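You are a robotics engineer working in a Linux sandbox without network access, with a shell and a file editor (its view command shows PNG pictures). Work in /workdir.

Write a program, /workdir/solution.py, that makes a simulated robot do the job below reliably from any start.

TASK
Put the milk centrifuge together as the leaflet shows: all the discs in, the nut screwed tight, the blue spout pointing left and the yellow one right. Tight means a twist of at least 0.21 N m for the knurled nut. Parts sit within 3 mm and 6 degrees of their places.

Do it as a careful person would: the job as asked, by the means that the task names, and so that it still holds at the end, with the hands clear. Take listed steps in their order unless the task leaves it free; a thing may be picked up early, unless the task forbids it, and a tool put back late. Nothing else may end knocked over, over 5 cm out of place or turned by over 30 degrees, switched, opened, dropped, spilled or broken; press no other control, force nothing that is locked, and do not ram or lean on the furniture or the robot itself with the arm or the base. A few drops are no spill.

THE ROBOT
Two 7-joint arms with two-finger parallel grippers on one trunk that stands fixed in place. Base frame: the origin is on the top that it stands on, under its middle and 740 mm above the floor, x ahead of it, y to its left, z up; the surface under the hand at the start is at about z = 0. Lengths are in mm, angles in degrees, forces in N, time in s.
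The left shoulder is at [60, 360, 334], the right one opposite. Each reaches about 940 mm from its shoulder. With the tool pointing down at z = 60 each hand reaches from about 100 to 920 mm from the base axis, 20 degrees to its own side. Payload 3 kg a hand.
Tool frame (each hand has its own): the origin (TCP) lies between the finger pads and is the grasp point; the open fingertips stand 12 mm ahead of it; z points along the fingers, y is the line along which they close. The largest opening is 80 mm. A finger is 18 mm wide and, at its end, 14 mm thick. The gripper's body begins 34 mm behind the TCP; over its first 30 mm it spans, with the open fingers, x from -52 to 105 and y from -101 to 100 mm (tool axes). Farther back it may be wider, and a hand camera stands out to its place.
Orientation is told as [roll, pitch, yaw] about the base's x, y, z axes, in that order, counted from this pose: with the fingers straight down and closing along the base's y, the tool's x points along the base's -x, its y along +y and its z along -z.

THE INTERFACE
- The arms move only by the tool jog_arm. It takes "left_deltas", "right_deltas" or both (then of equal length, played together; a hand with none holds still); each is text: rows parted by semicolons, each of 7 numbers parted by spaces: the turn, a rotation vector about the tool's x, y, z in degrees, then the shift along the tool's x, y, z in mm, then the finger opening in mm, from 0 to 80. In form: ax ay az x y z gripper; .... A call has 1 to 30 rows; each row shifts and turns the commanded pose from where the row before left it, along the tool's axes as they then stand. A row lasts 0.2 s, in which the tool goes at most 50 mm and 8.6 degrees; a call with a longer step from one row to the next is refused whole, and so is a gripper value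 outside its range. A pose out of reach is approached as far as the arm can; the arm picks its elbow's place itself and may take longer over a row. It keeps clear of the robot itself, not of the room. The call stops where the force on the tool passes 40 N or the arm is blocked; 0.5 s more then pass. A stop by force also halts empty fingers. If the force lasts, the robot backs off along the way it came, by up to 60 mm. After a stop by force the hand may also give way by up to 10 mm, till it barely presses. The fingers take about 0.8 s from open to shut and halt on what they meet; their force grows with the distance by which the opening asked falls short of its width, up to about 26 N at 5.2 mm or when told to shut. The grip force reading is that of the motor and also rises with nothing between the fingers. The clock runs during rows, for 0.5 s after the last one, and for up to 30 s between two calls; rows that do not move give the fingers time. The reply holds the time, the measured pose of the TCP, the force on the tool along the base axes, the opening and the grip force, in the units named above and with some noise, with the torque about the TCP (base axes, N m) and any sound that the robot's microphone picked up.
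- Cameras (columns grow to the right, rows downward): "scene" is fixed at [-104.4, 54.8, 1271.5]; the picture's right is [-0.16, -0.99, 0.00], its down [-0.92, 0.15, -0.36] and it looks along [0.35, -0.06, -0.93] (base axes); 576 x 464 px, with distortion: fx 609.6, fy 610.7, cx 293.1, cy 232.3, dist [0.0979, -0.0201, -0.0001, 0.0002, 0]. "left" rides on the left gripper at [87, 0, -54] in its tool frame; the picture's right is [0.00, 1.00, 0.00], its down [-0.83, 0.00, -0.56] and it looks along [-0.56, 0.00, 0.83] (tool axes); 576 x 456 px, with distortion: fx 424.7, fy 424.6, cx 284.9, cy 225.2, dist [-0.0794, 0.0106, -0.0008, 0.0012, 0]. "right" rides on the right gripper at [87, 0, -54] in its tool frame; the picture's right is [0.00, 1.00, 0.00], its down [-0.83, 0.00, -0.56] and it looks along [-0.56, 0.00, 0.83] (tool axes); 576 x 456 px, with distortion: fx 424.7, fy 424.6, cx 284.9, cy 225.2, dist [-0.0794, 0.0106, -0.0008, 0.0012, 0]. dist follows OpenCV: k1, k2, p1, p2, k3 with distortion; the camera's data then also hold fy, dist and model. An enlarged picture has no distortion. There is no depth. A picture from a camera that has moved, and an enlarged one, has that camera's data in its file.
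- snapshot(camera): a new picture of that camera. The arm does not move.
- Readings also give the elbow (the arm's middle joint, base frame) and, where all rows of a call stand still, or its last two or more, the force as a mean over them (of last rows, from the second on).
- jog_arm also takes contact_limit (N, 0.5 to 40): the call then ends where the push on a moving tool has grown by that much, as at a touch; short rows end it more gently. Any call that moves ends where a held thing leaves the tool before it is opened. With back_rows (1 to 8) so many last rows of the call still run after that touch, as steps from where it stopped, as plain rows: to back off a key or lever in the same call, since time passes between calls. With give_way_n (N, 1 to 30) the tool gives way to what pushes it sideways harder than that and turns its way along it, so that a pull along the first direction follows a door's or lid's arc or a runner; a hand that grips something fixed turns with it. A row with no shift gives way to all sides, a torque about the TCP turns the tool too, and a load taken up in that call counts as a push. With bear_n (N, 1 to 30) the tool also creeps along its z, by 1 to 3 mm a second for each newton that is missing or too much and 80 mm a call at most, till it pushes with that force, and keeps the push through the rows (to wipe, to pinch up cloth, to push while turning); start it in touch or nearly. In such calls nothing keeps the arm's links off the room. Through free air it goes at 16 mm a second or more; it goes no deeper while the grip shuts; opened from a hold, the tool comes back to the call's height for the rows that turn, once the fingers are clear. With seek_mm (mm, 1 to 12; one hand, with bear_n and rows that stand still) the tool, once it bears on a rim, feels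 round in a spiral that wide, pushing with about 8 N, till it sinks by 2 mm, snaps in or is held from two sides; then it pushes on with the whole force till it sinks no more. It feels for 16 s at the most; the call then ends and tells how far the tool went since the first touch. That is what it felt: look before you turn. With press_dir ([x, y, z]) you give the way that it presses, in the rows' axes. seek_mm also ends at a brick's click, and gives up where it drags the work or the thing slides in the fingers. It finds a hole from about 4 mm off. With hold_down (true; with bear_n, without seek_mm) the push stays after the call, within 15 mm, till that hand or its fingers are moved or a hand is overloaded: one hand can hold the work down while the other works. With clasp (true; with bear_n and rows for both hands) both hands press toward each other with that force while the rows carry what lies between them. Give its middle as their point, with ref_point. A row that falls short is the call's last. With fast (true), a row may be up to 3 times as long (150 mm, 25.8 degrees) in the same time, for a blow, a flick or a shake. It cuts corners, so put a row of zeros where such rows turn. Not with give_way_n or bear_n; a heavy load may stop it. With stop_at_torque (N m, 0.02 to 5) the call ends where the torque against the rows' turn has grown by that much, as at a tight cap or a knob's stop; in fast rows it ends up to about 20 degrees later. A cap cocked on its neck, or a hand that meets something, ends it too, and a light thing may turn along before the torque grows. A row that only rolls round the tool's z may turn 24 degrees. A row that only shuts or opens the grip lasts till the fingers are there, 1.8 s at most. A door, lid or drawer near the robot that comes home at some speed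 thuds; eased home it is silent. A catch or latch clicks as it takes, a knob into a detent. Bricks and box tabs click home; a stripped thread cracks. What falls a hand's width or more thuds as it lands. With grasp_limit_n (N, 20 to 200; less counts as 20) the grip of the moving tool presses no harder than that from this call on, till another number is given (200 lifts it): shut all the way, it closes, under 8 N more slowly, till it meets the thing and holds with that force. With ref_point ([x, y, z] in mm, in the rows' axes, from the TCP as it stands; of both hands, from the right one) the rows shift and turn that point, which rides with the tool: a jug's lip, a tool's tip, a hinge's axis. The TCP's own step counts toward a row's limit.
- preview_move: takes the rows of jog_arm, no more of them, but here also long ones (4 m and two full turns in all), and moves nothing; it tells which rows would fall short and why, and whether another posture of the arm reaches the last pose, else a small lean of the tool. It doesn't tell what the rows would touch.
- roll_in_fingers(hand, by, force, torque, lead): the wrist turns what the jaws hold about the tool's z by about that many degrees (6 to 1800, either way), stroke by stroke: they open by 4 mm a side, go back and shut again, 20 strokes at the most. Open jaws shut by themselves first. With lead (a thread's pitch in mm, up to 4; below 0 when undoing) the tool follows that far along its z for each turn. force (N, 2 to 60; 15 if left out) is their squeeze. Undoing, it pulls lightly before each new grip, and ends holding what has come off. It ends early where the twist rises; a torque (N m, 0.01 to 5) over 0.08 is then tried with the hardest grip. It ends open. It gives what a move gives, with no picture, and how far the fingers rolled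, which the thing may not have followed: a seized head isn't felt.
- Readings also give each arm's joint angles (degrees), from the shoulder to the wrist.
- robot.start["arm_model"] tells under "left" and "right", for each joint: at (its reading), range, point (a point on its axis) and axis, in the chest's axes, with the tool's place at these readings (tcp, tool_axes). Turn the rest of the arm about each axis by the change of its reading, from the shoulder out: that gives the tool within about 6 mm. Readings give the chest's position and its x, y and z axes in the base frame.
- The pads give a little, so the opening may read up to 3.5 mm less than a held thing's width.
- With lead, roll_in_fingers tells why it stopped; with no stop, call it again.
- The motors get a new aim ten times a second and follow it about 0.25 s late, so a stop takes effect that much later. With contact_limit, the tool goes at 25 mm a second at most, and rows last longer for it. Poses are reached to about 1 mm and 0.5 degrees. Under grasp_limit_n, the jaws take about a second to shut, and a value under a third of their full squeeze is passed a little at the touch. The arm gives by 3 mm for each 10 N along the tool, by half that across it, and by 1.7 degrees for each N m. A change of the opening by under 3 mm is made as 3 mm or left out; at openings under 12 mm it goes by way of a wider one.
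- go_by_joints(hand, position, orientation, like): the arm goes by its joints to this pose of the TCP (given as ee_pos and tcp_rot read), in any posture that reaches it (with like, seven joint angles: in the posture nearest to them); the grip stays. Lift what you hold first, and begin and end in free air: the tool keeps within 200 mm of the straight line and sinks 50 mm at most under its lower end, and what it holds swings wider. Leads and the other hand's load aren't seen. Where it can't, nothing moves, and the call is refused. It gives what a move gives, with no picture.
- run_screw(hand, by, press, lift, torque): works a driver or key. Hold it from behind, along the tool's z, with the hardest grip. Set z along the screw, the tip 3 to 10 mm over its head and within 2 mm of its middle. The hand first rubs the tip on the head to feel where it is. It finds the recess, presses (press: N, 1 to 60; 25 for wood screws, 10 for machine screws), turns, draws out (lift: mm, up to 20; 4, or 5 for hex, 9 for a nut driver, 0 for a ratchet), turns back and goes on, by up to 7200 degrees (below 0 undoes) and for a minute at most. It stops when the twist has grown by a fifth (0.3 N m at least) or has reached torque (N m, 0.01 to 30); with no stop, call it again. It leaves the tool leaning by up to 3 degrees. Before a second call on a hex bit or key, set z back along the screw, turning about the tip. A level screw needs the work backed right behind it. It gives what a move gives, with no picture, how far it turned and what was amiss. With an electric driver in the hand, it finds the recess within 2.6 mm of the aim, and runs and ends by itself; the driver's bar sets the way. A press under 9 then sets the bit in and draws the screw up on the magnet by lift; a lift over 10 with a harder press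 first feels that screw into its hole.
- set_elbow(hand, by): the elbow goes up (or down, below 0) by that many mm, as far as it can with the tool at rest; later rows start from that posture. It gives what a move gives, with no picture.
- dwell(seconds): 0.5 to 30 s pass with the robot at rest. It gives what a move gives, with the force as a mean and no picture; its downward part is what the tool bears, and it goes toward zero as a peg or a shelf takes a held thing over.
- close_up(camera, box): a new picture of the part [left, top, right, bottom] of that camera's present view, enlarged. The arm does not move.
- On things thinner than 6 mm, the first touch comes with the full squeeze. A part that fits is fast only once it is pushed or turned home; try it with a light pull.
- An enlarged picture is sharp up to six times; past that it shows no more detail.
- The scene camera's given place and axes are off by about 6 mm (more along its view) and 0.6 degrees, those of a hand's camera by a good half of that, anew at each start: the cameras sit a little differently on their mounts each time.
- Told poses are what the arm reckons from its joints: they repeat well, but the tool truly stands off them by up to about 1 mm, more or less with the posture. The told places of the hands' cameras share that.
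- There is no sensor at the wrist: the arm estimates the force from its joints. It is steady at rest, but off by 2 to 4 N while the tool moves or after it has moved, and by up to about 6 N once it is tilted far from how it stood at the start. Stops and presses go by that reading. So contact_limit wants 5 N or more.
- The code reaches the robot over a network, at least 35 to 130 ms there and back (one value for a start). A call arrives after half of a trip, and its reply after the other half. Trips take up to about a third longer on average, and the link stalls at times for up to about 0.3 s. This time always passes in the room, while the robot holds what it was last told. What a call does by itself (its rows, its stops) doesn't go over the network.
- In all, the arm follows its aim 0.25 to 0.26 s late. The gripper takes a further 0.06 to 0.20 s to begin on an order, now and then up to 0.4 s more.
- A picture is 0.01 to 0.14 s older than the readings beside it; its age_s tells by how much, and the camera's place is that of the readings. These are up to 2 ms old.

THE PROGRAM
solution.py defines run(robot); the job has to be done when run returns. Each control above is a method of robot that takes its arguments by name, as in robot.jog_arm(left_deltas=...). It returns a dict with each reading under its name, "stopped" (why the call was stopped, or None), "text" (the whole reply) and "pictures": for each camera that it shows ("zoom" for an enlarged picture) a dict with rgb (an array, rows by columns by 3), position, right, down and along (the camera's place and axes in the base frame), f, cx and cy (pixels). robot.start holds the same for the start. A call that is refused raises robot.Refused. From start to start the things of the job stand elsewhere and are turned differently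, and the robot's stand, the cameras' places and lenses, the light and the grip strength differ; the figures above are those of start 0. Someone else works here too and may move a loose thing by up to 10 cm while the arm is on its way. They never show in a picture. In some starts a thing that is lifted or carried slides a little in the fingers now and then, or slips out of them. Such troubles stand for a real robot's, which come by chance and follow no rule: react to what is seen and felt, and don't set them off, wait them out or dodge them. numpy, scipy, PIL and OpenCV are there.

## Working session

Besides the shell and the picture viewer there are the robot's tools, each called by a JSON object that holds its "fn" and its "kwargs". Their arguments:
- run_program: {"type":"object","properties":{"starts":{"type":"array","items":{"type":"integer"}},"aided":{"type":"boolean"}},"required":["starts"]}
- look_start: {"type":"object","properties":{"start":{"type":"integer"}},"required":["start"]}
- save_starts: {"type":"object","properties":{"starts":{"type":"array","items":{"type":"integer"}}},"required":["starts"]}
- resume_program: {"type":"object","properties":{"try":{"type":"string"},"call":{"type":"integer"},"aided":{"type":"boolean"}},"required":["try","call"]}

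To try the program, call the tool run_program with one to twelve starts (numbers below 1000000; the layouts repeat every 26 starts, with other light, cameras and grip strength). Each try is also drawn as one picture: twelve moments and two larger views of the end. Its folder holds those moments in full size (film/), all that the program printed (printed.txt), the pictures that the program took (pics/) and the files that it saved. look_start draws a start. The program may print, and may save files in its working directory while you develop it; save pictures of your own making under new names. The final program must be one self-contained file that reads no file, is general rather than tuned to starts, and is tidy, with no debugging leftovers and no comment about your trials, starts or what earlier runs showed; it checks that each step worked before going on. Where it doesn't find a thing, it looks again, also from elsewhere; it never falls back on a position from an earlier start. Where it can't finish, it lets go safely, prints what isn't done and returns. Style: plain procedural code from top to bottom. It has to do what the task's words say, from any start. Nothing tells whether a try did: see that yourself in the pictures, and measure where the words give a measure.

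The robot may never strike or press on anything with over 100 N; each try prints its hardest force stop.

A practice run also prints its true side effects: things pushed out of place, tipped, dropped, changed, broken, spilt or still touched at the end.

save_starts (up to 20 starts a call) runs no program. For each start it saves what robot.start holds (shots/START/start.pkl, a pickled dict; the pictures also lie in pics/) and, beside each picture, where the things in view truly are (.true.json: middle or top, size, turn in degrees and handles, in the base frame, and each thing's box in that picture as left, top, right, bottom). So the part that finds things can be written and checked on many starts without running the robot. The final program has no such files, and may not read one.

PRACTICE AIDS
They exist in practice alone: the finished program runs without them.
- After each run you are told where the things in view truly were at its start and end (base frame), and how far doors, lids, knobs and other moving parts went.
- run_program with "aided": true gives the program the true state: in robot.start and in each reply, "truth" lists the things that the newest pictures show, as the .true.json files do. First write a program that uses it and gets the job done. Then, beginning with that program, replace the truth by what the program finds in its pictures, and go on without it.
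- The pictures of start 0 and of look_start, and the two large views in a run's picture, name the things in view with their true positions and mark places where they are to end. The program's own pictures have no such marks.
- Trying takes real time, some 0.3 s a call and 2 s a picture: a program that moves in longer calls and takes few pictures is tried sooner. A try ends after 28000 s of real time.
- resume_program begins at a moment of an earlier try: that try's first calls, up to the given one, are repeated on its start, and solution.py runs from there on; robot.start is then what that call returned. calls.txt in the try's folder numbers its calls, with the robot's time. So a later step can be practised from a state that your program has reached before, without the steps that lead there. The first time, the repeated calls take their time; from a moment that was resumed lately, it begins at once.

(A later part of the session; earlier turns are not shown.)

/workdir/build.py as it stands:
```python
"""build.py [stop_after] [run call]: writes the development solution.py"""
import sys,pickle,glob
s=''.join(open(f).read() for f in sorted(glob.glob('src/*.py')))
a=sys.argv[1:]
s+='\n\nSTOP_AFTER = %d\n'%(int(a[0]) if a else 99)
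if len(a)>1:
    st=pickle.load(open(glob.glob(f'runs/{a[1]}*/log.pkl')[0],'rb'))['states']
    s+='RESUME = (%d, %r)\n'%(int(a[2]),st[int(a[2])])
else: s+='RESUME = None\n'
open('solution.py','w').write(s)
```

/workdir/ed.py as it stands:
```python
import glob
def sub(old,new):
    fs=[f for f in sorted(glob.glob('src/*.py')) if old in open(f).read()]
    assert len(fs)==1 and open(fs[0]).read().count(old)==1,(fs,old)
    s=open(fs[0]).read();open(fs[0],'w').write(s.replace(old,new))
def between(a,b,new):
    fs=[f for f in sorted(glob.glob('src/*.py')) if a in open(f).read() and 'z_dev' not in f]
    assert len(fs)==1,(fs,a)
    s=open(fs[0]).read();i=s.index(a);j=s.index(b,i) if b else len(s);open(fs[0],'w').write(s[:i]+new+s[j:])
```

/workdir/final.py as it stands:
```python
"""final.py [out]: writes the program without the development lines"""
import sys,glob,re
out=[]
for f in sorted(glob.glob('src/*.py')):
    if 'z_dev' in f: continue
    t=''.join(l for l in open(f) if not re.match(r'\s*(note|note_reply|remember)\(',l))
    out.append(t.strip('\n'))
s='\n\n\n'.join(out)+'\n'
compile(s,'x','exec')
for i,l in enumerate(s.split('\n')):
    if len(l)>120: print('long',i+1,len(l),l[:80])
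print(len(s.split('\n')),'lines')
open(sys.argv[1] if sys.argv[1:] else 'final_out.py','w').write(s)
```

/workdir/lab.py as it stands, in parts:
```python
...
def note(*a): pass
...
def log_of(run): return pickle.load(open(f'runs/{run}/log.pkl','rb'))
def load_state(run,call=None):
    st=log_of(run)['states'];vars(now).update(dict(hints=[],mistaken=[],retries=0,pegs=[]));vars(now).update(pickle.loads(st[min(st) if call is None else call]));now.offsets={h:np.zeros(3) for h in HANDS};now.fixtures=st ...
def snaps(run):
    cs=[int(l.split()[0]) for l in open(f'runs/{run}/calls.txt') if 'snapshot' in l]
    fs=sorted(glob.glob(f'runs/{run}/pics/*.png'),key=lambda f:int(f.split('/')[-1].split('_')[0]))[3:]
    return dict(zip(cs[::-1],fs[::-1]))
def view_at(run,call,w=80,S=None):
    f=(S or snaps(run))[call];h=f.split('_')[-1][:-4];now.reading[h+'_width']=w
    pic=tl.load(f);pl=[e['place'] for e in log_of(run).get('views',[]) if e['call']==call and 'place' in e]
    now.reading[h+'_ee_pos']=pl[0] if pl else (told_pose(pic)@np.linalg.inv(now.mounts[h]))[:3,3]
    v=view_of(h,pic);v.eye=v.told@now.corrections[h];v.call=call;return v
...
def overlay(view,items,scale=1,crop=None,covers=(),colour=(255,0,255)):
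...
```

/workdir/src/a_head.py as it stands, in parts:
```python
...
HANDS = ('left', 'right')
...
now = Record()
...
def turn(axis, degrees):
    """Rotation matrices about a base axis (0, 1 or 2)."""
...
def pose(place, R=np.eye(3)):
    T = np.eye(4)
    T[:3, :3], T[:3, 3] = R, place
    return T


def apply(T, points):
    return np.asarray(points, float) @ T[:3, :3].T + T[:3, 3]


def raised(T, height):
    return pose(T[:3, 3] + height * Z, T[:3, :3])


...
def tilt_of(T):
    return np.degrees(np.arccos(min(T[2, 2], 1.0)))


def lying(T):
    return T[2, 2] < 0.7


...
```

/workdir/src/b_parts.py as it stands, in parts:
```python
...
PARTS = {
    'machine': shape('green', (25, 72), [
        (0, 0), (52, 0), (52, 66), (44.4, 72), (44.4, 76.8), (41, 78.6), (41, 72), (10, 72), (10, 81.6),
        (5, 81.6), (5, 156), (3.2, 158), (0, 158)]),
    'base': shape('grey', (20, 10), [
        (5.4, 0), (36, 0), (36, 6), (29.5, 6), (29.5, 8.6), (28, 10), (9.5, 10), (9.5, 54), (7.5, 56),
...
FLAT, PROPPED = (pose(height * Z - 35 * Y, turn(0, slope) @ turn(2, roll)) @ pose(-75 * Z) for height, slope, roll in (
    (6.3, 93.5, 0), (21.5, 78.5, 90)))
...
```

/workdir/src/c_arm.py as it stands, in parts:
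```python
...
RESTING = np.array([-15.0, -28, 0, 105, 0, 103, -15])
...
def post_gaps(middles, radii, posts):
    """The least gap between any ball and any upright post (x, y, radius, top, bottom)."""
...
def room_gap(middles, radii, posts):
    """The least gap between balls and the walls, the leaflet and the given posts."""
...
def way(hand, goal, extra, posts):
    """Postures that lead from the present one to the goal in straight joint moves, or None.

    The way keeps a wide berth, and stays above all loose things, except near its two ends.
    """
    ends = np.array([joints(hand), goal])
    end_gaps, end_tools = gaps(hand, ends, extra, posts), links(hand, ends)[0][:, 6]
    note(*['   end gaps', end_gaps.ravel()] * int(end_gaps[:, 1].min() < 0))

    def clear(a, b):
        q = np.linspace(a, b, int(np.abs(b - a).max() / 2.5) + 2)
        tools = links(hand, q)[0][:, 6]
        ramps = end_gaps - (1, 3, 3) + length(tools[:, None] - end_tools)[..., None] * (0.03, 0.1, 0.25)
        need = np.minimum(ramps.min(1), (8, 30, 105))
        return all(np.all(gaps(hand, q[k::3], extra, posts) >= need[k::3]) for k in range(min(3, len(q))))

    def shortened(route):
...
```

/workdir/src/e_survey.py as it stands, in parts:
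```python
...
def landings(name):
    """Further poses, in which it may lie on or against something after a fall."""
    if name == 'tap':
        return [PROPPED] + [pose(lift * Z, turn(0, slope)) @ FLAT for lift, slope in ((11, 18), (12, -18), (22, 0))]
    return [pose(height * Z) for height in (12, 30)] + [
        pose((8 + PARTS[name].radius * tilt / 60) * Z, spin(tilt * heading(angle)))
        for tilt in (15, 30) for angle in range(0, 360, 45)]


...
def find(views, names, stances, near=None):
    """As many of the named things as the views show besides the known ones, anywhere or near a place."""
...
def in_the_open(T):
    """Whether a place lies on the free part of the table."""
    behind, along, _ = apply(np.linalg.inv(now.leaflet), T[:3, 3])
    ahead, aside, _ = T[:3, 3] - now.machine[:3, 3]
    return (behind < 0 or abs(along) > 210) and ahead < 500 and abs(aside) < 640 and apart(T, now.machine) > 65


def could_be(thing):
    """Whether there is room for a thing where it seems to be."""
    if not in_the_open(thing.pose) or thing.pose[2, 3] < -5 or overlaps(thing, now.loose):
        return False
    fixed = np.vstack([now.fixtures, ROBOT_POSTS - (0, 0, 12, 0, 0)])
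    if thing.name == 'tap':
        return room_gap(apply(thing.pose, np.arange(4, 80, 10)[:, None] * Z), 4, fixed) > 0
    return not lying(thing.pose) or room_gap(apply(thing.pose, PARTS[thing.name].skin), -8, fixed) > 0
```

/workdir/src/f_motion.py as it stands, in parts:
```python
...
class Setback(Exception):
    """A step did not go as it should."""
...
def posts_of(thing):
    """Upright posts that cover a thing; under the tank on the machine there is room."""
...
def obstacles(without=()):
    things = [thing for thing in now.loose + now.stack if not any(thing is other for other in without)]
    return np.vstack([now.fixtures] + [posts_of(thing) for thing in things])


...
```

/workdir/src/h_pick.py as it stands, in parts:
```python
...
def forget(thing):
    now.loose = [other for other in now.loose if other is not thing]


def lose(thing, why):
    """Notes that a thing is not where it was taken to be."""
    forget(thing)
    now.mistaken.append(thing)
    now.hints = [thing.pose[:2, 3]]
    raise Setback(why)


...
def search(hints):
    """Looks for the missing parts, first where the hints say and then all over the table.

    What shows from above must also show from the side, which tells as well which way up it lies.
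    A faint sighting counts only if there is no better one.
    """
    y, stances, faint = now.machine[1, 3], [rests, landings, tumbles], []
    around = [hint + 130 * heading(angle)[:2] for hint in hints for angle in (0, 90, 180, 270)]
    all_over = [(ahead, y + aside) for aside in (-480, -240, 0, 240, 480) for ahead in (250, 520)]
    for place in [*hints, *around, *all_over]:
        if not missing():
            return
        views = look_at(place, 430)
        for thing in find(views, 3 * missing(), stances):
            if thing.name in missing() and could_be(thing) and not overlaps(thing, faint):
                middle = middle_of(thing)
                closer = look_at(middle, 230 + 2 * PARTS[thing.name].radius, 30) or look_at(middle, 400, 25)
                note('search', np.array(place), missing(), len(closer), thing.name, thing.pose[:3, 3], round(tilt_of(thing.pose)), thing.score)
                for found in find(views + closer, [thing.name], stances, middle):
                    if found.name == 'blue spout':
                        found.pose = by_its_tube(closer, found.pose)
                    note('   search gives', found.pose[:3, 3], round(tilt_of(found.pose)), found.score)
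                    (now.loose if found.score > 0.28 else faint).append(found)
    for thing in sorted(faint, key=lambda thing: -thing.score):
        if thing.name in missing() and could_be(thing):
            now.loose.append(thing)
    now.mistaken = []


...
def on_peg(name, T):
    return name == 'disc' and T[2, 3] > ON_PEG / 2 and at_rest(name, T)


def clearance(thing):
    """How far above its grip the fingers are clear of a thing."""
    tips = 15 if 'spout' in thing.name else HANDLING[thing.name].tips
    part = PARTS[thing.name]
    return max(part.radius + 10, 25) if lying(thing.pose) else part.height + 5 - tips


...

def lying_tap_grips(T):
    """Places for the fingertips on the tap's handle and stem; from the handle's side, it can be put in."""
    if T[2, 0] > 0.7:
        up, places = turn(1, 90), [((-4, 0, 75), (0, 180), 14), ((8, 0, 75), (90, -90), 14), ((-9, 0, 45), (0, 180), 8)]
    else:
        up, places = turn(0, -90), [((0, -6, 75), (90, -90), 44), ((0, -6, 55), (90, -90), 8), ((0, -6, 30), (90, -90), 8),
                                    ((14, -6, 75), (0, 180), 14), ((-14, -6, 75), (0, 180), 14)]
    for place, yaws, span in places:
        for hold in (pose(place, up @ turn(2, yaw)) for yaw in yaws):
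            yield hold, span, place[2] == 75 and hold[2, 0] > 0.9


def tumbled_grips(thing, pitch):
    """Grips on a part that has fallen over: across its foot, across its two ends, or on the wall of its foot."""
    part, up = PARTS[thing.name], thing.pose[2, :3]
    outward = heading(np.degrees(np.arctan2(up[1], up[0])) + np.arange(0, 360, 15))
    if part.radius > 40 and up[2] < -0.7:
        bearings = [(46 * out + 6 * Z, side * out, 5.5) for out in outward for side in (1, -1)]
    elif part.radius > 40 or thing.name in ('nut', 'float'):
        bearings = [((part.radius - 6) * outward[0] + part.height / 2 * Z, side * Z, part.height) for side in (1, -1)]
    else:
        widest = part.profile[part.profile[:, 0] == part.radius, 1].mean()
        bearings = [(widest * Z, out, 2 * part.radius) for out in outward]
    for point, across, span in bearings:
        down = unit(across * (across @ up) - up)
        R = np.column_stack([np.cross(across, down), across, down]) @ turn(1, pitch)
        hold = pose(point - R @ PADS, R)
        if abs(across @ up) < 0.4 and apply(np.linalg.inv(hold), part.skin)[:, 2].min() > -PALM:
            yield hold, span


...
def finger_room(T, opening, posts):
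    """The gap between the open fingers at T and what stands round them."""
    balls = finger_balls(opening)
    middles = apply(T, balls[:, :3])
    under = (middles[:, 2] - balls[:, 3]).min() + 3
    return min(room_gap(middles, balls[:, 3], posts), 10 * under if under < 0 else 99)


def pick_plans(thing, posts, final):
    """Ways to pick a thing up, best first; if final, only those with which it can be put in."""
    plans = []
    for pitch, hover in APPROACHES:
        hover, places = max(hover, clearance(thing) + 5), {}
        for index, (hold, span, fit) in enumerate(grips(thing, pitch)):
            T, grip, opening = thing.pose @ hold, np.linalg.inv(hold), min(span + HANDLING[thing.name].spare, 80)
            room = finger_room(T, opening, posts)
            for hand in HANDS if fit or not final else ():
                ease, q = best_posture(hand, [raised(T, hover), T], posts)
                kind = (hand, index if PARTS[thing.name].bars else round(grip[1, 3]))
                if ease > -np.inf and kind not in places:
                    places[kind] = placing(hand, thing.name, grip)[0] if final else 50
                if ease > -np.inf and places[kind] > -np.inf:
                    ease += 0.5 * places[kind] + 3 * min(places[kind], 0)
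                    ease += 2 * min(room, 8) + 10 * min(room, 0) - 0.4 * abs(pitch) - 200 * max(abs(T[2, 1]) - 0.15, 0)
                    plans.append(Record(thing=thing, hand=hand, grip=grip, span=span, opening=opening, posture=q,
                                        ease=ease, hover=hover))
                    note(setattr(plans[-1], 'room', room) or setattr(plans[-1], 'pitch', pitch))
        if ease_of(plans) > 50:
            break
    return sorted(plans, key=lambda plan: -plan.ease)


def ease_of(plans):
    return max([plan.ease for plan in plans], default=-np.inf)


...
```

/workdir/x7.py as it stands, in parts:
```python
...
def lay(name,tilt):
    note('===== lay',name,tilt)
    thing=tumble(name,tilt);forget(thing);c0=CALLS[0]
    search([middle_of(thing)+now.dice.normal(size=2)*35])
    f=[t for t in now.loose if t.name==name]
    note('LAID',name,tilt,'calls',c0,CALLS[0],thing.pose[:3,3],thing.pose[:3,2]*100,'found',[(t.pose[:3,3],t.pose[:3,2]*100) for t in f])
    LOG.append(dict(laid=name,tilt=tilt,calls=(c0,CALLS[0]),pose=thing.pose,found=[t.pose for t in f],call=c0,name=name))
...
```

View /workdir/start0/pics/000_scene.png

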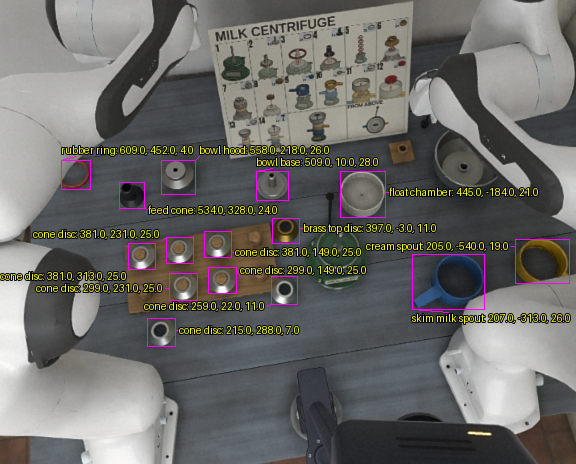

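```bash
cd /workdir; cp -r src src_045; cat > e71.py <<'EOF'
from ed import *
sub("""            room = finger_room(T, opening, posts)
            for hand in HANDS if fit or not final else ():
""","""            room, on_the_way, over = (finger_room(raised(T, up), opening, posts) for up in (0, clearance(thing), hover))
            free = room > -4 and on_the_way > 0 and over > 4
            for hand in HANDS if free and (fit or not final) else ():
""")
sub("""    note(*['   end gaps', end_gaps.ravel()] * int(end_gaps[:, 1].min() < 0))
""","""    note(*['   end gaps', end_gaps.ravel()] * int(end_gaps[:, 1].min() < 3))
    if end_gaps[1, 1] < 1:
        return None
""")
sub("""        return [PROPPED] + [pose(lift * Z, turn(0, slope)) @ FLAT for lift, slope in ((11, 18), (12, -18), (22, 0))]
""","""        return [PROPPED] + [pose(lift * Z, turn(0, slope)) @ T for T, lift, slope in (
            (FLAT, 11, 18), (FLAT, 12, -18), (FLAT, 22, 0), (PROPPED, 7, 10), (PROPPED, 12, 0))]
""")
between("""    if thing.name == 'tap':
        return room_gap(apply(thing.pose, np.arange(4, 80, 10)""", "", """    if thing.name == 'tap':
        return room_gap(apply(thing.pose, np.arange(4, 80, 10)[:, None] * Z), 4, fixed - (0, 0, 4, 0, 0)) > 0
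    skin = apply(thing.pose, PARTS[thing.name].skin)
    return not lying(thing.pose) or room_gap(skin, -8, fixed) > 0 and all(
        post_gaps(skin, -2, posts_of(other)) > 0 for other in now.loose)
""")
EOF
python3 e71.py; cat > t72.py <<'EOF'
from lab import *
run='045_start53';load_state(run,1141);now.loose=[];now.mistaken=[];S=snaps(run)
ims=[]
for c in (1089,1091,1094,1113,1120,1122):
    v=view_at(run,c,80,S)
    f=find([v],['tap']*3,[rests,landings,tumbles])
    print(c,[(t.pose[:3,3],round(tilt_of(t.pose)),round(float(t.score),2)) for t in f],flush=True)
    ims.append(overlay(v,[(t.name,t.pose) for t in f]))
Image.fromarray(np.vstack([np.hstack(ims[:3]),np.hstack(ims[3:])])).save('v/s.png')
EOF
python3 t72.py
```

```text
1089 [(array([329.2,  20.2,  21.2]), 85, 0.52)]
1091 [(array([328.7,  20.9,  16.3]), 84, 0.41)]
1094 [(array([388.3, -32.5,  18. ]), 88, 0.26), (array([594.2, 128.9,   0. ]), 0, 0.23)]
1113 [(array([ 604.2, -296. ,   22.4]), 85, 0.39), (array([331.7,  22.4,  23.9]), 95, 0.34)]
1120 [(array([ 732.3, -444.2,   10.9]), 94, 0.26), (array([ 742.3, -514.6,   10.9]), 94, 0.23)]
1122 [(array([ 641.7, -300.9,    0. ]), 0, 0.29), (array([ 617.9, -302.1,    0. ]), 0, 0.28)]
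```

View /workdir/v/s.png

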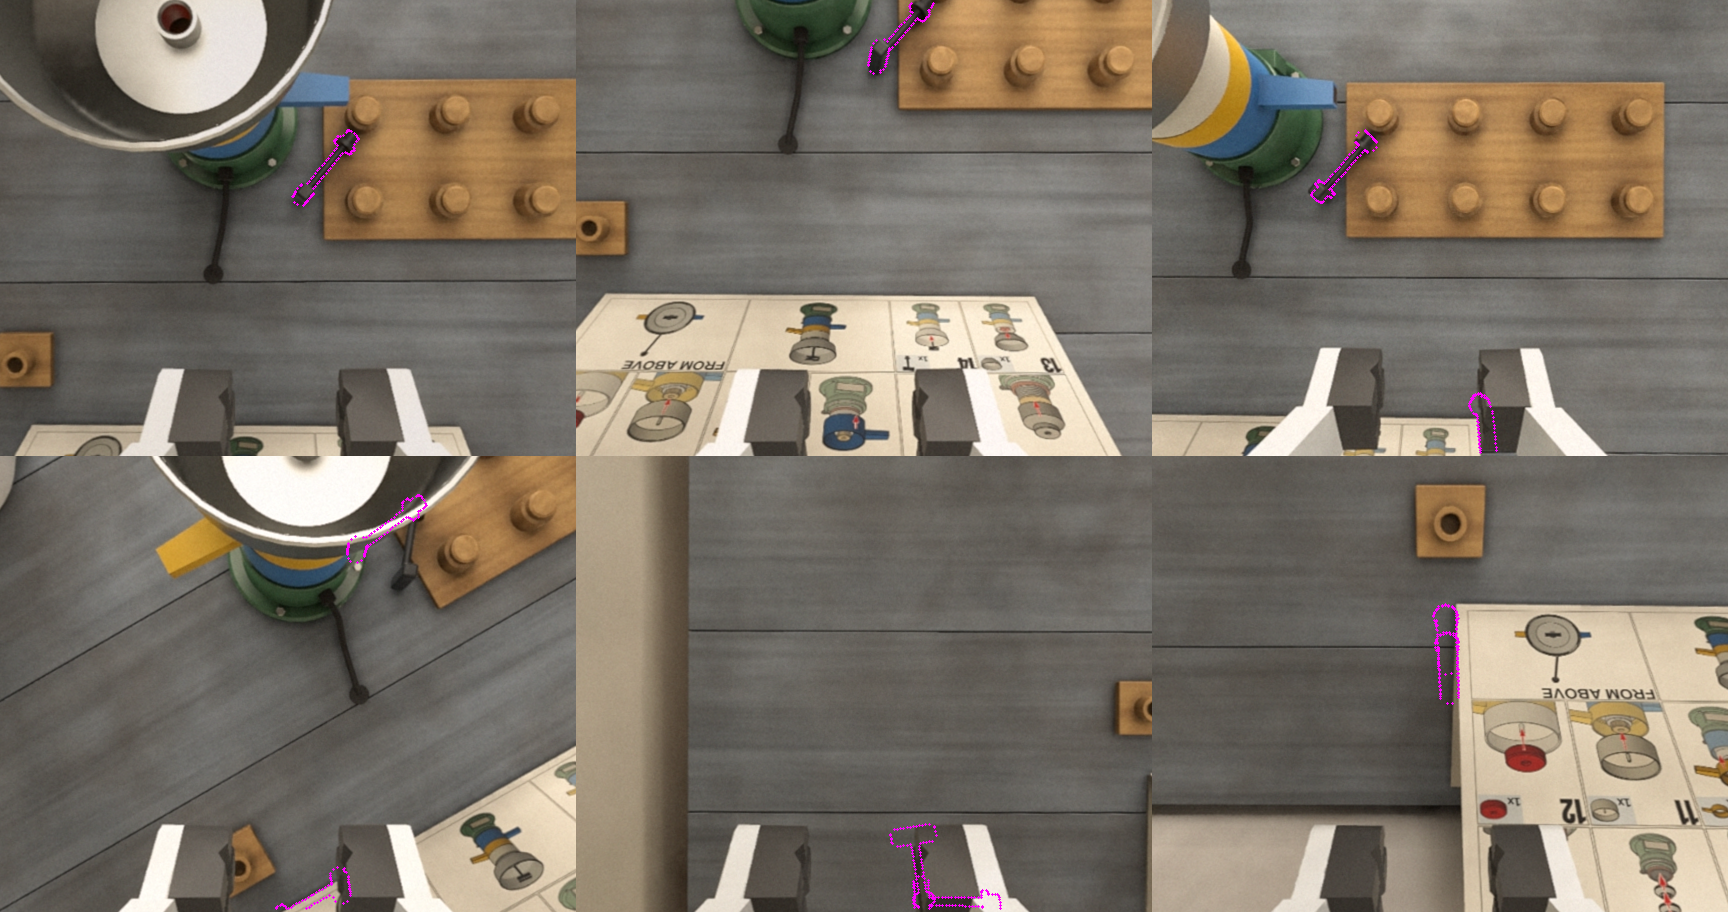

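```bash
cd /workdir; python3 - <<'EOF'
from ed import *
sub("found.score > 0.28 else faint","found.score > 0.34 else faint")
EOF
cat > t73.py <<'EOF'
from lab import *
run='045_start53';load_state(run,1141);now.loose=[];now.mistaken=[];S=snaps(run)
W={e['call']:e['width'] for e in log_of(run)['views']}
vs=[view_at(run,c,W[c],S) for c in (1089,1094)]
for v in vs:
    f=find([v],['tap']*3,[rests,landings,tumbles]);print([(t.pose[:3,3],round(tilt_of(t.pose)),round(float(t.score),2)) for t in f],flush=True)
f=find(vs,['tap'],[rests,landings,tumbles],np.array([355,-5]))
t=f[0];print(t.pose,t.score)
now.reading['left_joint angles']=now.reading['right_joint angles']=RESTING
def note(*a): pass
for th in (t,Record(name='tap',pose=pose([643,-300.8,0],turn(2,0))),Record(name='tap',pose=pose([662,-301.8,0],turn(2,0)))):
    for final in (True,False):
        ps=pick_plans(th,obstacles(),final);print(final,[(p.hand,p.pitch,p.span,round(p.ease),round(float(p.room),1)) for p in ps[:6]])
EOF
python3 t73.py
```

```text
[(array([329.2,  20.2,  21.2]), 85, 0.52)]
[(array([388.3, -32.5,  18. ]), 88, 0.26)]
[[ -0.1  -0.6   0.8 327.8]
 [  0.1  -0.8  -0.6  21. ]
 [  1.   -0.    0.1  16.7]
 [  0.    0.    0.    1. ]] 0.36839712
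True []
False [('left', -22, 14, 85, 20.6)]
True []
False []
True []
False []
```

```bash
cd /workdir; python3 - <<'EOF'
from ed import *
sub("""    forget(thing)
    now.hints = [thing.pose[:2, 3]]
    raise Setback('no hand gets to the %s' % name)""","""    lose(thing, 'no hand gets to the %s' % name)""")
EOF
python3 final.py
```

```text
long 1323 123         up, places = turn(0, -90), [((0, -6, 75), (90, -90), 44), ((0, -6, 55), 
2054 lines
```

```bash
cd /workdir; python3 - <<'EOF'
from ed import *
between("""    if T[2, 0] > 0.7:
        up, places""","""    for place, yaws, span in places:""","""    along, across = (90, -90), (0, 180)
    if T[2, 0] > 0.7:
        up, places = turn(1, 90), [((-4, 0, 75), across, 14), ((8, 0, 75), along, 14), ((-9, 0, 45), across, 8)]
    else:
        up, places = turn(0, -90), [((0, -6, 75), along, 44), ((0, -6, 55), along, 8), ((0, -6, 30), along, 8),
                                    ((14, -6, 75), across, 14), ((-14, -6, 75), across, 14)]
""")
sub("along, across = (90, -90), (0, 180)","quarter, half = (90, -90), (0, 180)")
import re
s=open('src/h_pick.py').read()
i=s.index('def lying_tap_grips');j=s.index('def tumbled_grips')
s=s[:i]+s[i:j].replace(', across,',', half,').replace(', along,',', quarter,')+s[j:]
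open('src/h_pick.py','w').write(s)
EOF
sed -n '/def lying_tap_grips/,/def tumbled_grips/p' src/h_pick.py; python3 final.py; cat > t74.py <<'EOF'
"""do the stricter finger rules take away plans at the start of logged runs?"""
from lab import *
for run in sys.argv[1:]:
    load_state(run);now.reading['left_joint angles']=now.reading['right_joint angles']=RESTING
    out=[]
    for t in now.loose:
        if on_peg(t.name,t.pose): continue
        e=ease_of(pick_plans(t,obstacles([t]),False))
        if e<40: out.append((t.name,t.pose[:3,3].round().tolist(),round(float(e)) if e>-1e9 else None))
    print(run,out,flush=True)
EOF
nproc; for r in 042_start78 042_start79 042_start80 042_start81 042_start82 042_start83 042_start84 042_start85 042_start86 042_start87 042_start88 042_start89 036_start44 037_start70; do echo $r; done | xargs -P 4 -n 4 timeout 550 python3 t74.py
```

```text
def lying_tap_grips(T):
    """Places for the fingertips on the tap's handle and stem; from the handle's side, it can be put in."""
    quarter, half = (90, -90), (0, 180)
    if T[2, 0] > 0.7:
        up, places = turn(1, 90), [((-4, 0, 75), half, 14), ((8, 0, 75), quarter, 14), ((-9, 0, 45), half, 8)]
    else:
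        up, places = turn(0, -90), [((0, -6, 75), quarter, 44), ((0, -6, 55), quarter, 8), ((0, -6, 30), quarter, 8),
                                    ((14, -6, 75), half, 14), ((-14, -6, 75), half, 14)]
    for place, yaws, span in places:
        for hold in (pose(place, up @ turn(2, yaw)) for yaw in yaws):
            yield hold, span, place[2] == 75 and hold[2, 0] > 0.9


def tumbled_grips(thing, pitch):
2055 lines
2
042_start78 []
042_start82 []
036_start44 [('disc', [248.0, -125.0, 3.0], 33)]
042_start86 []
042_start79 []
042_start83 [('disc', [248.0, 379.0, 7.0], 17)]
042_start87 []
037_start70 [('disc', [249.0, -126.0, 3.0], 35)]
042_start80 []
042_start84 []
042_start88 []
042_start81 []
042_start85 []
042_start89 []
```

```bash
cd /workdir; python3 build.py; python3 -c "import runpy;runpy.run_path('solution.py')"
```

```text
(no output)
```

{"fn": "run_program", "kwargs": {"starts": [91,92,93,94,95,96,97,104,105,106,107,108]}}

```text
start 91: the program ran to its end; ended at 1176 s after 915 calls; force stops 0; side effects: none; picture: runs/046_start91/film.png
truly, at the start (base frame, mm): bowl base middle [453.0, 220.0, 28.0], turned -81.0 degrees; rubber ring middle [541.0, 398.0, 4.0], turned -2.0 degrees; feed cone middle [453.0, 408.0, 24.0], turned 79.0 degrees; cone disc middle [202.0, 490.0, 11.0], turned -40.0 degrees; cone disc middle [247.0, 363.0, 25.0], turned -82.0 degrees; cone disc middle [258.0, 282.0, 25.0], turned -82.0 degrees; cone disc middle [282.0, 142.0, 11.0], turned 112.0 degrees; cone disc middle [370.0, 500.0, 11.0], turned 99.0 degrees; cone disc middle [329.0, 374.0, 25.0], turned -82.0 degrees; cone disc middle [340.0, 293.0, 25.0], turned -82.0 degrees; brass top disc middle [350.0, 212.0, 29.0], turned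 -82.0 degrees; bowl hood middle [647.0, 436.0, 26.0], turned -14.0 degrees; skim milk spout middle [204.0, -193.0, 26.0], turned 42.0 degrees; cream spout middle [256.0, -406.0, 19.0], turned -32.0 degrees; float chamber middle [475.0, 53.0, 21.0], turned 0.0 degrees; red float middle [412.0, -149.0, 8.0], turned 77.0 degrees
truly, at the end (base frame, mm): skim milk spout middle [310.0, 29.0, 98.0], turned -89.0 degrees; cream spout middle [310.0, -26.0, 137.0], turned -89.0 degrees; milk bowl middle [309.0, 0.0, 222.0], turned -68.0 degrees; tap plug middle [310.0, 0.0, 237.0], turned 90.0 degrees
missing []
Setback: the blue spout is not where it was.
The centrifuge is put together.

start 92: the program ran to its end; ended at 1133 s after 865 calls; force stops 0; side effects: none; picture: runs/046_start92/film.png
truly, at the start (base frame, mm): bowl base middle [418.0, 52.0, 28.0], turned -45.0 degrees; rubber ring middle [522.0, 164.0, 4.0], turned 102.0 degrees; feed cone middle [519.0, 41.0, 24.0], turned 95.0 degrees; cone disc middle [355.0, 499.0, 7.0], turned -116.0 degrees; cone disc middle [277.0, 324.0, 25.0], turned -92.0 degrees; cone disc middle [275.0, 242.0, 25.0], turned -92.0 degrees; cone disc middle [483.0, 390.0, 7.0], turned -141.0 degrees; cone disc middle [359.0, 322.0, 25.0], turned -92.0 degrees; cone disc middle [357.0, 240.0, 25.0], turned -92.0 degrees; brass top disc middle [355.0, 158.0, 29.0], turned -92.0 degrees; bowl hood middle [509.0, 300.0, 26.0], turned 0.0 degrees; skim milk spout middle [284.0, -184.0, 26.0], turned -83.0 degrees; cream spout middle [218.0, -369.0, 19.0], turned -76.0 degrees; float chamber middle [433.0, -166.0, 21.0], turned -91.0 degrees; milk bowl middle [446.0, -327.0, 36.0], turned -92.0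 degrees; tap plug middle [523.0, -30.0, 41.0], turned 99.0 degrees
truly, at the end (base frame, mm): skim milk spout middle [309.0, 27.0, 98.0], turned -91.0 degrees; cream spout middle [310.0, -28.0, 137.0], turned -89.0 degrees; float chamber middle [309.0, 1.0, 171.0], turned -63.0 degrees; milk bowl middle [309.0, 0.0, 222.0], turned -90.0 degrees; tap plug middle [310.0, 1.0, 237.0], turned 90.0 degrees
missing []
Setback: the blue spout does not come up.
Setback: the float does not come up.
The centrifuge is put together.

start 93: the program ran to its end; ended at 1082 s after 830 calls; force stops 0; side effects: none; picture: runs/046_start93/film.png
truly, at the start (base frame, mm): bowl base middle [494.0, -168.0, 28.0], turned 103.0 degrees; feed cone middle [537.0, 240.0, 24.0], turned -114.0 degrees; cone disc middle [229.0, 335.0, 7.0], turned -146.0 degrees; cone disc middle [211.0, 189.0, 7.0], turned 56.0 degrees; cone disc middle [299.0, 149.0, 25.0], turned -90.0 degrees; cone disc middle [299.0, 67.0, 25.0], turned -90.0 degrees; cone disc middle [381.0, 313.0, 25.0], turned -90.0 degrees; cone disc middle [381.0, 231.0, 25.0], turned -90.0 degrees; cone disc middle [381.0, 149.0, 25.0], turned -90.0 degrees; brass top disc middle [381.0, 67.0, 29.0], turned -90.0 degrees; bowl hood middle [662.0, 246.0, 26.0], turned 26.0 degrees; skim milk spout middle [193.0, -244.0, 26.0], turned 26.0 degrees; cream spout middle [181.0, -550.0, 19.0], turned 56.0 degrees; float chamber middle [697.0, -433.0, 21.0], turned 29.0 degrees; red float middle [445.0, -607.0, 8.0], turned 85.0 degrees; milk bowl middle [421.0, -470.0, 36.0], turned -96.0 degrees
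truly, at the end (base frame, mm): bowl hood middle [309.0, -100.0, 122.0], turned -5.0 degrees; skim milk spout middle [310.0, -71.0, 98.0], turned -90.0 degrees; cream spout middle [310.0, -127.0, 137.0], turned -88.0 degrees; milk bowl middle [309.0, -101.0, 222.0], turned -66.0 degrees; tap plug middle [310.0, -101.0, 237.0], turned -90.0 degrees
missing []
The centrifuge is put together.

start 94: the program ran to its end; ended at 1103 s after 833 calls; force stops 1, the hardest at 40 N; side effects: none; picture: runs/046_start94/film.png
truly, at the start (base frame, mm): bowl base middle [474.0, 185.0, 28.0], turned -138.0 degrees; rubber ring middle [469.0, 518.0, 4.0], turned 135.0 degrees; feed cone middle [641.0, 470.0, 24.0], turned -66.0 degrees; cone disc middle [232.0, 381.0, 25.0], turned -88.0 degrees; cone disc middle [235.0, 299.0, 25.0], turned -88.0 degrees; cone disc middle [238.0, 217.0, 25.0], turned -88.0 degrees; cone disc middle [208.0, 65.0, 7.0], turned -126.0 degrees; cone disc middle [475.0, 382.0, 7.0], turned -20.0 degrees; cone disc middle [317.0, 301.0, 25.0], turned -88.0 degrees; cone disc middle [320.0, 219.0, 25.0], turned -88.0 degrees; brass top disc middle [414.0, 63.0, 11.0], turned -19.0 degrees; bowl hood middle [642.0, 369.0, 26.0], turned -60.0 degrees; skim milk spout middle [226.0, -169.0, 26.0], turned 8.0 degrees; cream spout middle [375.0, -396.0, 19.0], turned 23.0 degrees; float chamber middle [390.0, -149.0, 21.0], turned -58.0 degrees; red float middle [335.0, -563.0, 8.0], turned -157.0 degrees
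truly, at the end (base frame, mm): skim milk spout middle [310.0, 28.0, 98.0], turned -91.0 degrees; cream spout middle [310.0, -28.0, 137.0], turned -92.0 degrees; float chamber middle [310.0, 1.0, 171.0], turned -27.0 degrees; red float middle [310.0, 2.0, 177.0], turned -8.0 degrees; milk bowl middle [310.0, 0.0, 222.0], turned -6.0 degrees; tap plug middle [310.0, 0.0, 237.0], turned -91.0 degrees
missing []
The centrifuge is put together.

start 95: the program ran to its end; ended at 1224 s after 877 calls; force stops 1, the hardest at 48 N; side effects: none; picture: runs/046_start95/film.png
truly, at the start (base frame, mm): bowl base middle [517.0, 155.0, 28.0], turned -73.0 degrees; rubber ring middle [346.0, 635.0, 4.0], turned -13.0 degrees; feed cone middle [236.0, 336.0, 24.0], turned 93.0 degrees; cone disc middle [194.0, 488.0, 7.0], turned 180.0 degrees; cone disc middle [333.0, 429.0, 25.0], turned -92.0 degrees; cone disc middle [331.0, 347.0, 25.0], turned -92.0 degrees; cone disc middle [328.0, 265.0, 25.0], turned -92.0 degrees; cone disc middle [418.0, 509.0, 25.0], turned -92.0 degrees; cone disc middle [415.0, 427.0, 25.0], turned -92.0 degrees; cone disc middle [412.0, 345.0, 25.0], turned -92.0 degrees; brass top disc middle [410.0, 263.0, 29.0], turned -92.0 degrees; bowl hood middle [551.0, 403.0, 26.0], turned -42.0 degrees; skim milk spout middle [237.0, -62.0, 26.0], turned 114.0 degrees; cream spout middle [200.0, -324.0, 19.0], turned -103.0 degrees; float chamber middle [435.0, -84.0, 21.0], turned 177.0 degrees; red float middle [279.0, -478.0, 8.0], turned 69.0 degrees
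truly, at the end (base frame, mm): bowl base middle [309.0, 100.0, 110.0], turned -70.0 degrees; rubber ring middle [303.0, 103.0, 94.0], turned -96.0 degrees; feed cone middle [420.0, -243.0, 24.0], turned 151.0 degrees; cone disc middle [194.0, 488.0, 7.0], turned 180.0 degrees; cone disc middle [333.0, 429.0, 25.0], turned -92.0 degrees; cone disc middle [331.0, 347.0, 25.0], turned -92.0 degrees; cone disc middle [328.0, 265.0, 25.0], turned -92.0 degrees; cone disc middle [418.0, 509.0, 25.0], turned -92.0 degrees; cone disc middle [415.0, 427.0, 25.0], turned -92.0 degrees; cone disc middle [412.0, 345.0, 25.0], turned -92.0 degrees; brass top disc middle [410.0, 263.0, 29.0], turned -92.0 degrees; bowl hood middle [551.0, 403.0, 26.0], turned -42.0 degrees; skim milk spout middle [237.0, -62.0, 26.0], turned 114.0 degrees; cream spout middle [200.0, -324.0, 19.0], turned -103.0 degrees; float chamber middle [435.0, -84.0, 21.0], turned 177.0 degrees; red float middle [279.0, -478.0, 8.0], turned 69.0 degrees
missing []
Setback: the base is not where it was.
missing ['base']
122|204|480 WRONG
Setback: the left hand does not get where it should.
Setback: the cone does not go in.
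Setback: the cone does not come up.
Setback: the cone does not go in.
Setback: the cone does not go in.
Setback: the cone does not go in.
Setback: the cone does not go in.
Setback: the cone does not go in.
Setback: the cone does not go in.
Setback: the cone does not go in.
Not done: cone, disc, disc, disc, disc, disc, disc, disc, brass disc, hood, nut, blue spout, yellow spout, chamber, float, tank, tap, pressing the tap home, centring the tank.

start 96: the program ran to its end; ended at 1254 s after 1042 calls; force stops 0; side effects: none; picture: runs/046_start96/film.png
truly, at the start (base frame, mm): bowl base middle [518.0, -66.0, 28.0], turned -32.0 degrees; rubber ring middle [607.0, 144.0, 4.0], turned -145.0 degrees; feed cone middle [535.0, -203.0, 24.0], turned 173.0 degrees; cone disc middle [144.0, 215.0, 7.0], turned -105.0 degrees; cone disc middle [169.0, 77.0, 11.0], turned 35.0 degrees; cone disc middle [185.0, -40.0, 12.0], turned -64.0 degrees; cone disc middle [248.0, -126.0, 12.0], turned 78.0 degrees; cone disc middle [300.0, 181.0, 25.0], turned -85.0 degrees; cone disc middle [307.0, 99.0, 25.0], turned -85.0 degrees; cone disc middle [314.0, 17.0, 25.0], turned -85.0 degrees; brass top disc middle [321.0, -64.0, 29.0], turned -85.0 degrees; bowl hood middle [388.0, 314.0, 26.0], turned 88.0 degrees; skim milk spout middle [241.0, -373.0, 26.0], turned -10.0 degrees; cream spout middle [174.0, -637.0, 19.0], turned 61.0 degrees; float chamber middle [432.0, -368.0, 21.0], turned -120.0 degrees; red float middle [573.0, -513.0, 8.0], turned 67.0 degrees
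truly, at the end (base frame, mm): bowl base middle [310.0, -199.0, 110.0], turned -54.0 degrees; rubber ring middle [310.0, -200.0, 92.0], turned -157.0 degrees; feed cone middle [309.0, -200.0, 116.0], turned 172.0 degrees; cone disc middle [309.0, -200.0, 120.0], turned -86.0 degrees; cone disc middle [310.0, -200.0, 116.0], turned -150.0 degrees; cone disc middle [310.0, -199.0, 113.0], turned -5.0 degrees; cone disc middle [249.0, -127.0, 12.0], turned 78.0 degrees; cone disc middle [309.0, -199.0, 102.0], turned 1.0 degrees; cone disc middle [310.0, -199.0, 105.0], turned -58.0 degrees; cone disc middle [309.0, -200.0, 109.0], turned -87.0 degrees; brass top disc middle [322.0, -64.0, 29.0], turned -85.0 degrees; bowl hood middle [388.0, 314.0, 26.0], turned 88.0 degrees; skim milk spout middle [241.0, -373.0, 26.0], turned -10.0 degrees; cream spout middle [174.0, -637.0, 19.0], turned 61.0 degrees; float chamber middle [432.0, -368.0, 21.0], turned -120.0 degrees; red float middle [573.0, -513.0, 8.0], turned 67.0 degrees
missing []
Setback: the ring is not where it was.
Setback: the right hand does not get where it should.
Setback: the fingers have missed the disc.
Setback: the left arm was stopped on its way: stopped (left hand): the held thing left the tool; the commanded pose is now the measured one.
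619|777|1188 WRONG
Setback: the disc does not sit right.
686|855|1284 WRONG
Setback: the disc does not sit right.
753|930|1389 WRONG
Setback: the disc does not sit right.
824|1011|1486 WRONG
Setback: the disc does not sit right.
891|1088|1583 WRONG
Setback: the disc does not sit right.
959|1167|1683 WRONG
Setback: the disc does not sit right.
1031|1248|1786 WRONG
Setback: the disc does not sit right.
Not done: disc, brass disc, hood, nut, blue spout, yellow spout, chamber, float, tank, tap, pressing the tap home, centring the tank.

start 97: the program ran to its end; ended at 1075 s after 842 calls; force stops 0; side effects: none; picture: runs/046_start97/film.png
truly, at the start (base frame, mm): bowl base middle [546.0, 81.0, 28.0], turned -103.0 degrees; rubber ring middle [639.0, 324.0, 4.0], turned 11.0 degrees; feed cone middle [639.0, 145.0, 24.0], turned -87.0 degrees; cone disc middle [219.0, 272.0, 7.0], turned -18.0 degrees; cone disc middle [352.0, 235.0, 25.0], turned -90.0 degrees; cone disc middle [352.0, 153.0, 25.0], turned -90.0 degrees; cone disc middle [352.0, 71.0, 25.0], turned -90.0 degrees; cone disc middle [434.0, 318.0, 25.0], turned -90.0 degrees; cone disc middle [434.0, 236.0, 25.0], turned -90.0 degrees; cone disc middle [434.0, 154.0, 25.0], turned -90.0 degrees; brass top disc middle [434.0, 72.0, 29.0], turned -90.0 degrees; bowl hood middle [334.0, 436.0, 26.0], turned 180.0 degrees; skim milk spout middle [122.0, -191.0, 26.0], turned -11.0 degrees; cream spout middle [236.0, -428.0, 19.0], turned 175.0 degrees; float chamber middle [482.0, -58.0, 21.0], turned -6.0 degrees; milk bowl middle [460.0, -430.0, 36.0], turned -90.0 degrees
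truly, at the end (base frame, mm): skim milk spout middle [310.0, -72.0, 98.0], turned -89.0 degrees; cream spout middle [309.0, -127.0, 137.0], turned -93.0 degrees; float chamber middle [309.0, -99.0, 171.0], turned -6.0 degrees; milk bowl middle [310.0, -100.0, 222.0], turned -59.0 degrees; tap plug middle [309.0, -101.0, 237.0], turned -89.0 degrees
missing []
The centrifuge is put together.

start 104: the program ran to its end; ended at 1136 s after 865 calls; force stops 0; side effects: none; picture: runs/046_start104/film.png
truly, at the start (base frame, mm): bowl base middle [509.0, 10.0, 28.0], turned 114.0 degrees; rubber ring middle [609.0, 452.0, 4.0], turned 42.0 degrees; feed cone middle [534.0, 328.0, 24.0], turned -1.0 degrees; cone disc middle [215.0, 288.0, 7.0], turned 165.0 degrees; cone disc middle [299.0, 231.0, 25.0], turned -90.0 degrees; cone disc middle [299.0, 149.0, 25.0], turned -90.0 degrees; cone disc middle [259.0, 22.0, 11.0], turned 141.0 degrees; cone disc middle [381.0, 313.0, 25.0], turned -90.0 degrees; cone disc middle [381.0, 231.0, 25.0], turned -90.0 degrees; cone disc middle [381.0, 149.0, 25.0], turned -90.0 degrees; brass top disc middle [397.0, -3.0, 11.0], turned -42.0 degrees; bowl hood middle [558.0, 218.0, 26.0], turned -132.0 degrees; skim milk spout middle [207.0, -313.0, 26.0], turned -69.0 degrees; cream spout middle [205.0, -540.0, 19.0], turned -143.0 degrees; float chamber middle [445.0, -184.0, 21.0], turned -143.0 degrees; red float middle [616.0, -504.0, 8.0], turned 138.0 degrees
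truly, at the end (base frame, mm): bowl hood middle [310.0, -100.0, 122.0], turned 167.0 degrees; skim milk spout middle [311.0, -72.0, 98.0], turned -91.0 degrees; cream spout middle [310.0, -127.0, 137.0], turned -92.0 degrees; float chamber middle [310.0, -100.0, 171.0], turned -142.0 degrees; milk bowl middle [310.0, -99.0, 222.0], turned -54.0 degrees; tap plug middle [311.0, -99.0, 237.0], turned 91.0 degrees
missing []
The centrifuge is put together.

start 105: the program ran to its end; ended at 1114 s after 895 calls; force stops 0; side effects: none; picture: runs/046_start105/film.png
truly, at the start (base frame, mm): bowl base middle [601.0, 213.0, 28.0], turned 103.0 degrees; rubber ring middle [530.0, 384.0, 4.0], turned -89.0 degrees; feed cone middle [399.0, 393.0, 24.0], turned -60.0 degrees; cone disc middle [290.0, 416.0, 7.0], turned 139.0 degrees; cone disc middle [313.0, 188.0, 25.0], turned -89.0 degrees; cone disc middle [315.0, 106.0, 25.0], turned -89.0 degrees; cone disc middle [316.0, 24.0, 25.0], turned -89.0 degrees; cone disc middle [393.0, 272.0, 25.0], turned -89.0 degrees; cone disc middle [395.0, 190.0, 25.0], turned -89.0 degrees; cone disc middle [397.0, 108.0, 25.0], turned -89.0 degrees; brass top disc middle [398.0, 26.0, 29.0], turned -89.0 degrees; bowl hood middle [506.0, 248.0, 26.0], turned -90.0 degrees; skim milk spout middle [343.0, -226.0, 26.0], turned -15.0 degrees; cream spout middle [129.0, -498.0, 19.0], turned 179.0 degrees; float chamber middle [514.0, 67.0, 21.0], turned -173.0 degrees; red float middle [295.0, -380.0, 8.0], turned -88.0 degrees
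truly, at the end (base frame, mm): skim milk spout middle [309.0, -72.0, 98.0], turned -89.0 degrees; cream spout middle [312.0, -129.0, 137.0], turned -86.0 degrees; float chamber middle [310.0, -100.0, 171.0], turned 160.0 degrees; red float middle [310.0, -101.0, 177.0], turned -57.0 degrees; milk bowl middle [310.0, -100.0, 222.0], turned 125.0 degrees; tap plug middle [310.0, -99.0, 237.0], turned -89.0 degrees
missing []
The centrifuge is put together.

start 106: the program ran to its end; ended at 988 s after 802 calls; force stops 1, the hardest at 40 N; side effects: none; picture: runs/046_start106/film.png
truly, at the start (base frame, mm): bowl base middle [521.0, 61.0, 28.0], turned 174.0 degrees; rubber ring middle [432.0, 502.0, 4.0], turned -95.0 degrees; feed cone middle [568.0, 224.0, 24.0], turned -85.0 degrees; cone disc middle [249.0, 401.0, 12.0], turned 0.0 degrees; cone disc middle [290.0, 298.0, 25.0], turned -95.0 degrees; cone disc middle [283.0, 216.0, 25.0], turned -95.0 degrees; cone disc middle [277.0, 135.0, 25.0], turned -95.0 degrees; cone disc middle [378.0, 373.0, 25.0], turned -95.0 degrees; cone disc middle [371.0, 291.0, 25.0], turned -95.0 degrees; cone disc middle [365.0, 210.0, 25.0], turned -95.0 degrees; brass top disc middle [391.0, 55.0, 11.0], turned 77.0 degrees; bowl hood middle [622.0, 388.0, 26.0], turned 70.0 degrees; skim milk spout middle [151.0, -188.0, 26.0], turned -129.0 degrees; float chamber middle [409.0, -185.0, 21.0], turned 29.0 degrees; milk bowl middle [482.0, -360.0, 36.0], turned -4.0 degrees; tap plug middle [630.0, -294.0, 41.0], turned 26.0 degrees
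truly, at the end (base frame, mm): bowl hood middle [311.0, 0.0, 122.0], turned 9.0 degrees; skim milk spout middle [311.0, 28.0, 98.0], turned -90.0 degrees; cream spout middle [310.0, -28.0, 137.0], turned -90.0 degrees; float chamber middle [310.0, 1.0, 171.0], turned 57.0 degrees; red float middle [310.0, 2.0, 177.0], turned -74.0 degrees; milk bowl middle [310.0, 1.0, 222.0], turned -6.0 degrees; tap plug middle [311.0, 1.0, 237.0], turned 90.0 degrees; knurled nut middle [310.0, 0.0, 155.0], turned -148.0 degrees
missing []
The centrifuge is put together.

start 107: the program ran to its end; ended at 1284 s after 958 calls; force stops 0; side effects: none; picture: runs/046_start107/film.png
truly, at the start (base frame, mm): bowl base middle [510.0, -100.0, 28.0], turned -102.0 degrees; rubber ring middle [560.0, 157.0, 4.0], turned 85.0 degrees; feed cone middle [547.0, 266.0, 24.0], turned 54.0 degrees; cone disc middle [275.0, 387.0, 11.0], turned -179.0 degrees; cone disc middle [248.0, 302.0, 11.0], turned 147.0 degrees; cone disc middle [281.0, 205.0, 25.0], turned -109.0 degrees; cone disc middle [255.0, 127.0, 25.0], turned -109.0 degrees; cone disc middle [411.0, 334.0, 25.0], turned -109.0 degrees; cone disc middle [385.0, 256.0, 25.0], turned -109.0 degrees; cone disc middle [404.0, 125.0, 11.0], turned 84.0 degrees; brass top disc middle [328.0, 23.0, 11.0], turned -132.0 degrees; bowl hood middle [532.0, 39.0, 26.0], turned 88.0 degrees; skim milk spout middle [231.0, -186.0, 26.0], turned 179.0 degrees; cream spout middle [267.0, -348.0, 19.0], turned -160.0 degrees; float chamber middle [443.0, -287.0, 21.0], turned 108.0 degrees; milk bowl middle [560.0, -483.0, 36.0], turned 165.0 degrees
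truly, at the end (base frame, mm): bowl hood middle [310.0, -100.0, 122.0], turned 57.0 degrees; skim milk spout middle [311.0, -71.0, 98.0], turned -91.0 degrees; cream spout middle [313.0, -127.0, 137.0], turned -85.0 degrees; float chamber middle [310.0, -100.0, 171.0], turned -164.0 degrees; milk bowl middle [310.0, -100.0, 222.0], turned -163.0 degrees; tap plug middle [311.0, -100.0, 237.0], turned 90.0 degrees; knurled nut middle [310.0, -100.0, 155.0], turned -163.0 degrees
missing []
Setback: the blue spout does not come up.
The centrifuge is put together.

start 108: the program ran to its end; ended at 1104 s after 839 calls; force stops 0; side effects: none; picture: runs/046_start108/film.png
truly, at the start (base frame, mm): bowl base middle [472.0, 63.0, 28.0], turned 89.0 degrees; rubber ring middle [630.0, 335.0, 4.0], turned 98.0 degrees; feed cone middle [575.0, 196.0, 24.0], turned -56.0 degrees; cone disc middle [263.0, 406.0, 25.0], turned -85.0 degrees; cone disc middle [270.0, 324.0, 25.0], turned -85.0 degrees; cone disc middle [278.0, 243.0, 25.0], turned -85.0 degrees; cone disc middle [332.0, 38.0, 11.0], turned -101.0 degrees; cone disc middle [344.0, 413.0, 25.0], turned -85.0 degrees; cone disc middle [352.0, 332.0, 25.0], turned -85.0 degrees; cone disc middle [360.0, 250.0, 25.0], turned -85.0 degrees; brass top disc middle [367.0, 168.0, 29.0], turned -85.0 degrees; bowl hood middle [486.0, 311.0, 26.0], turned 131.0 degrees; skim milk spout middle [139.0, -156.0, 26.0], turned -71.0 degrees; cream spout middle [370.0, -376.0, 19.0], turned -79.0 degrees; float chamber middle [456.0, -126.0, 21.0], turned 107.0 degrees; milk bowl middle [615.0, -439.0, 36.0], turned -4.0 degrees
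truly, at the end (base frame, mm): skim milk spout middle [311.0, -22.0, 98.0], turned -91.0 degrees; cream spout middle [312.0, -78.0, 137.0], turned -88.0 degrees; float chamber middle [311.0, -51.0, 171.0], turned 137.0 degrees; milk bowl middle [310.0, -50.0, 222.0], turned -64.0 degrees; tap plug middle [311.0, -50.0, 237.0], turned -90.0 degrees
missing []
The centrifuge is put together.
```

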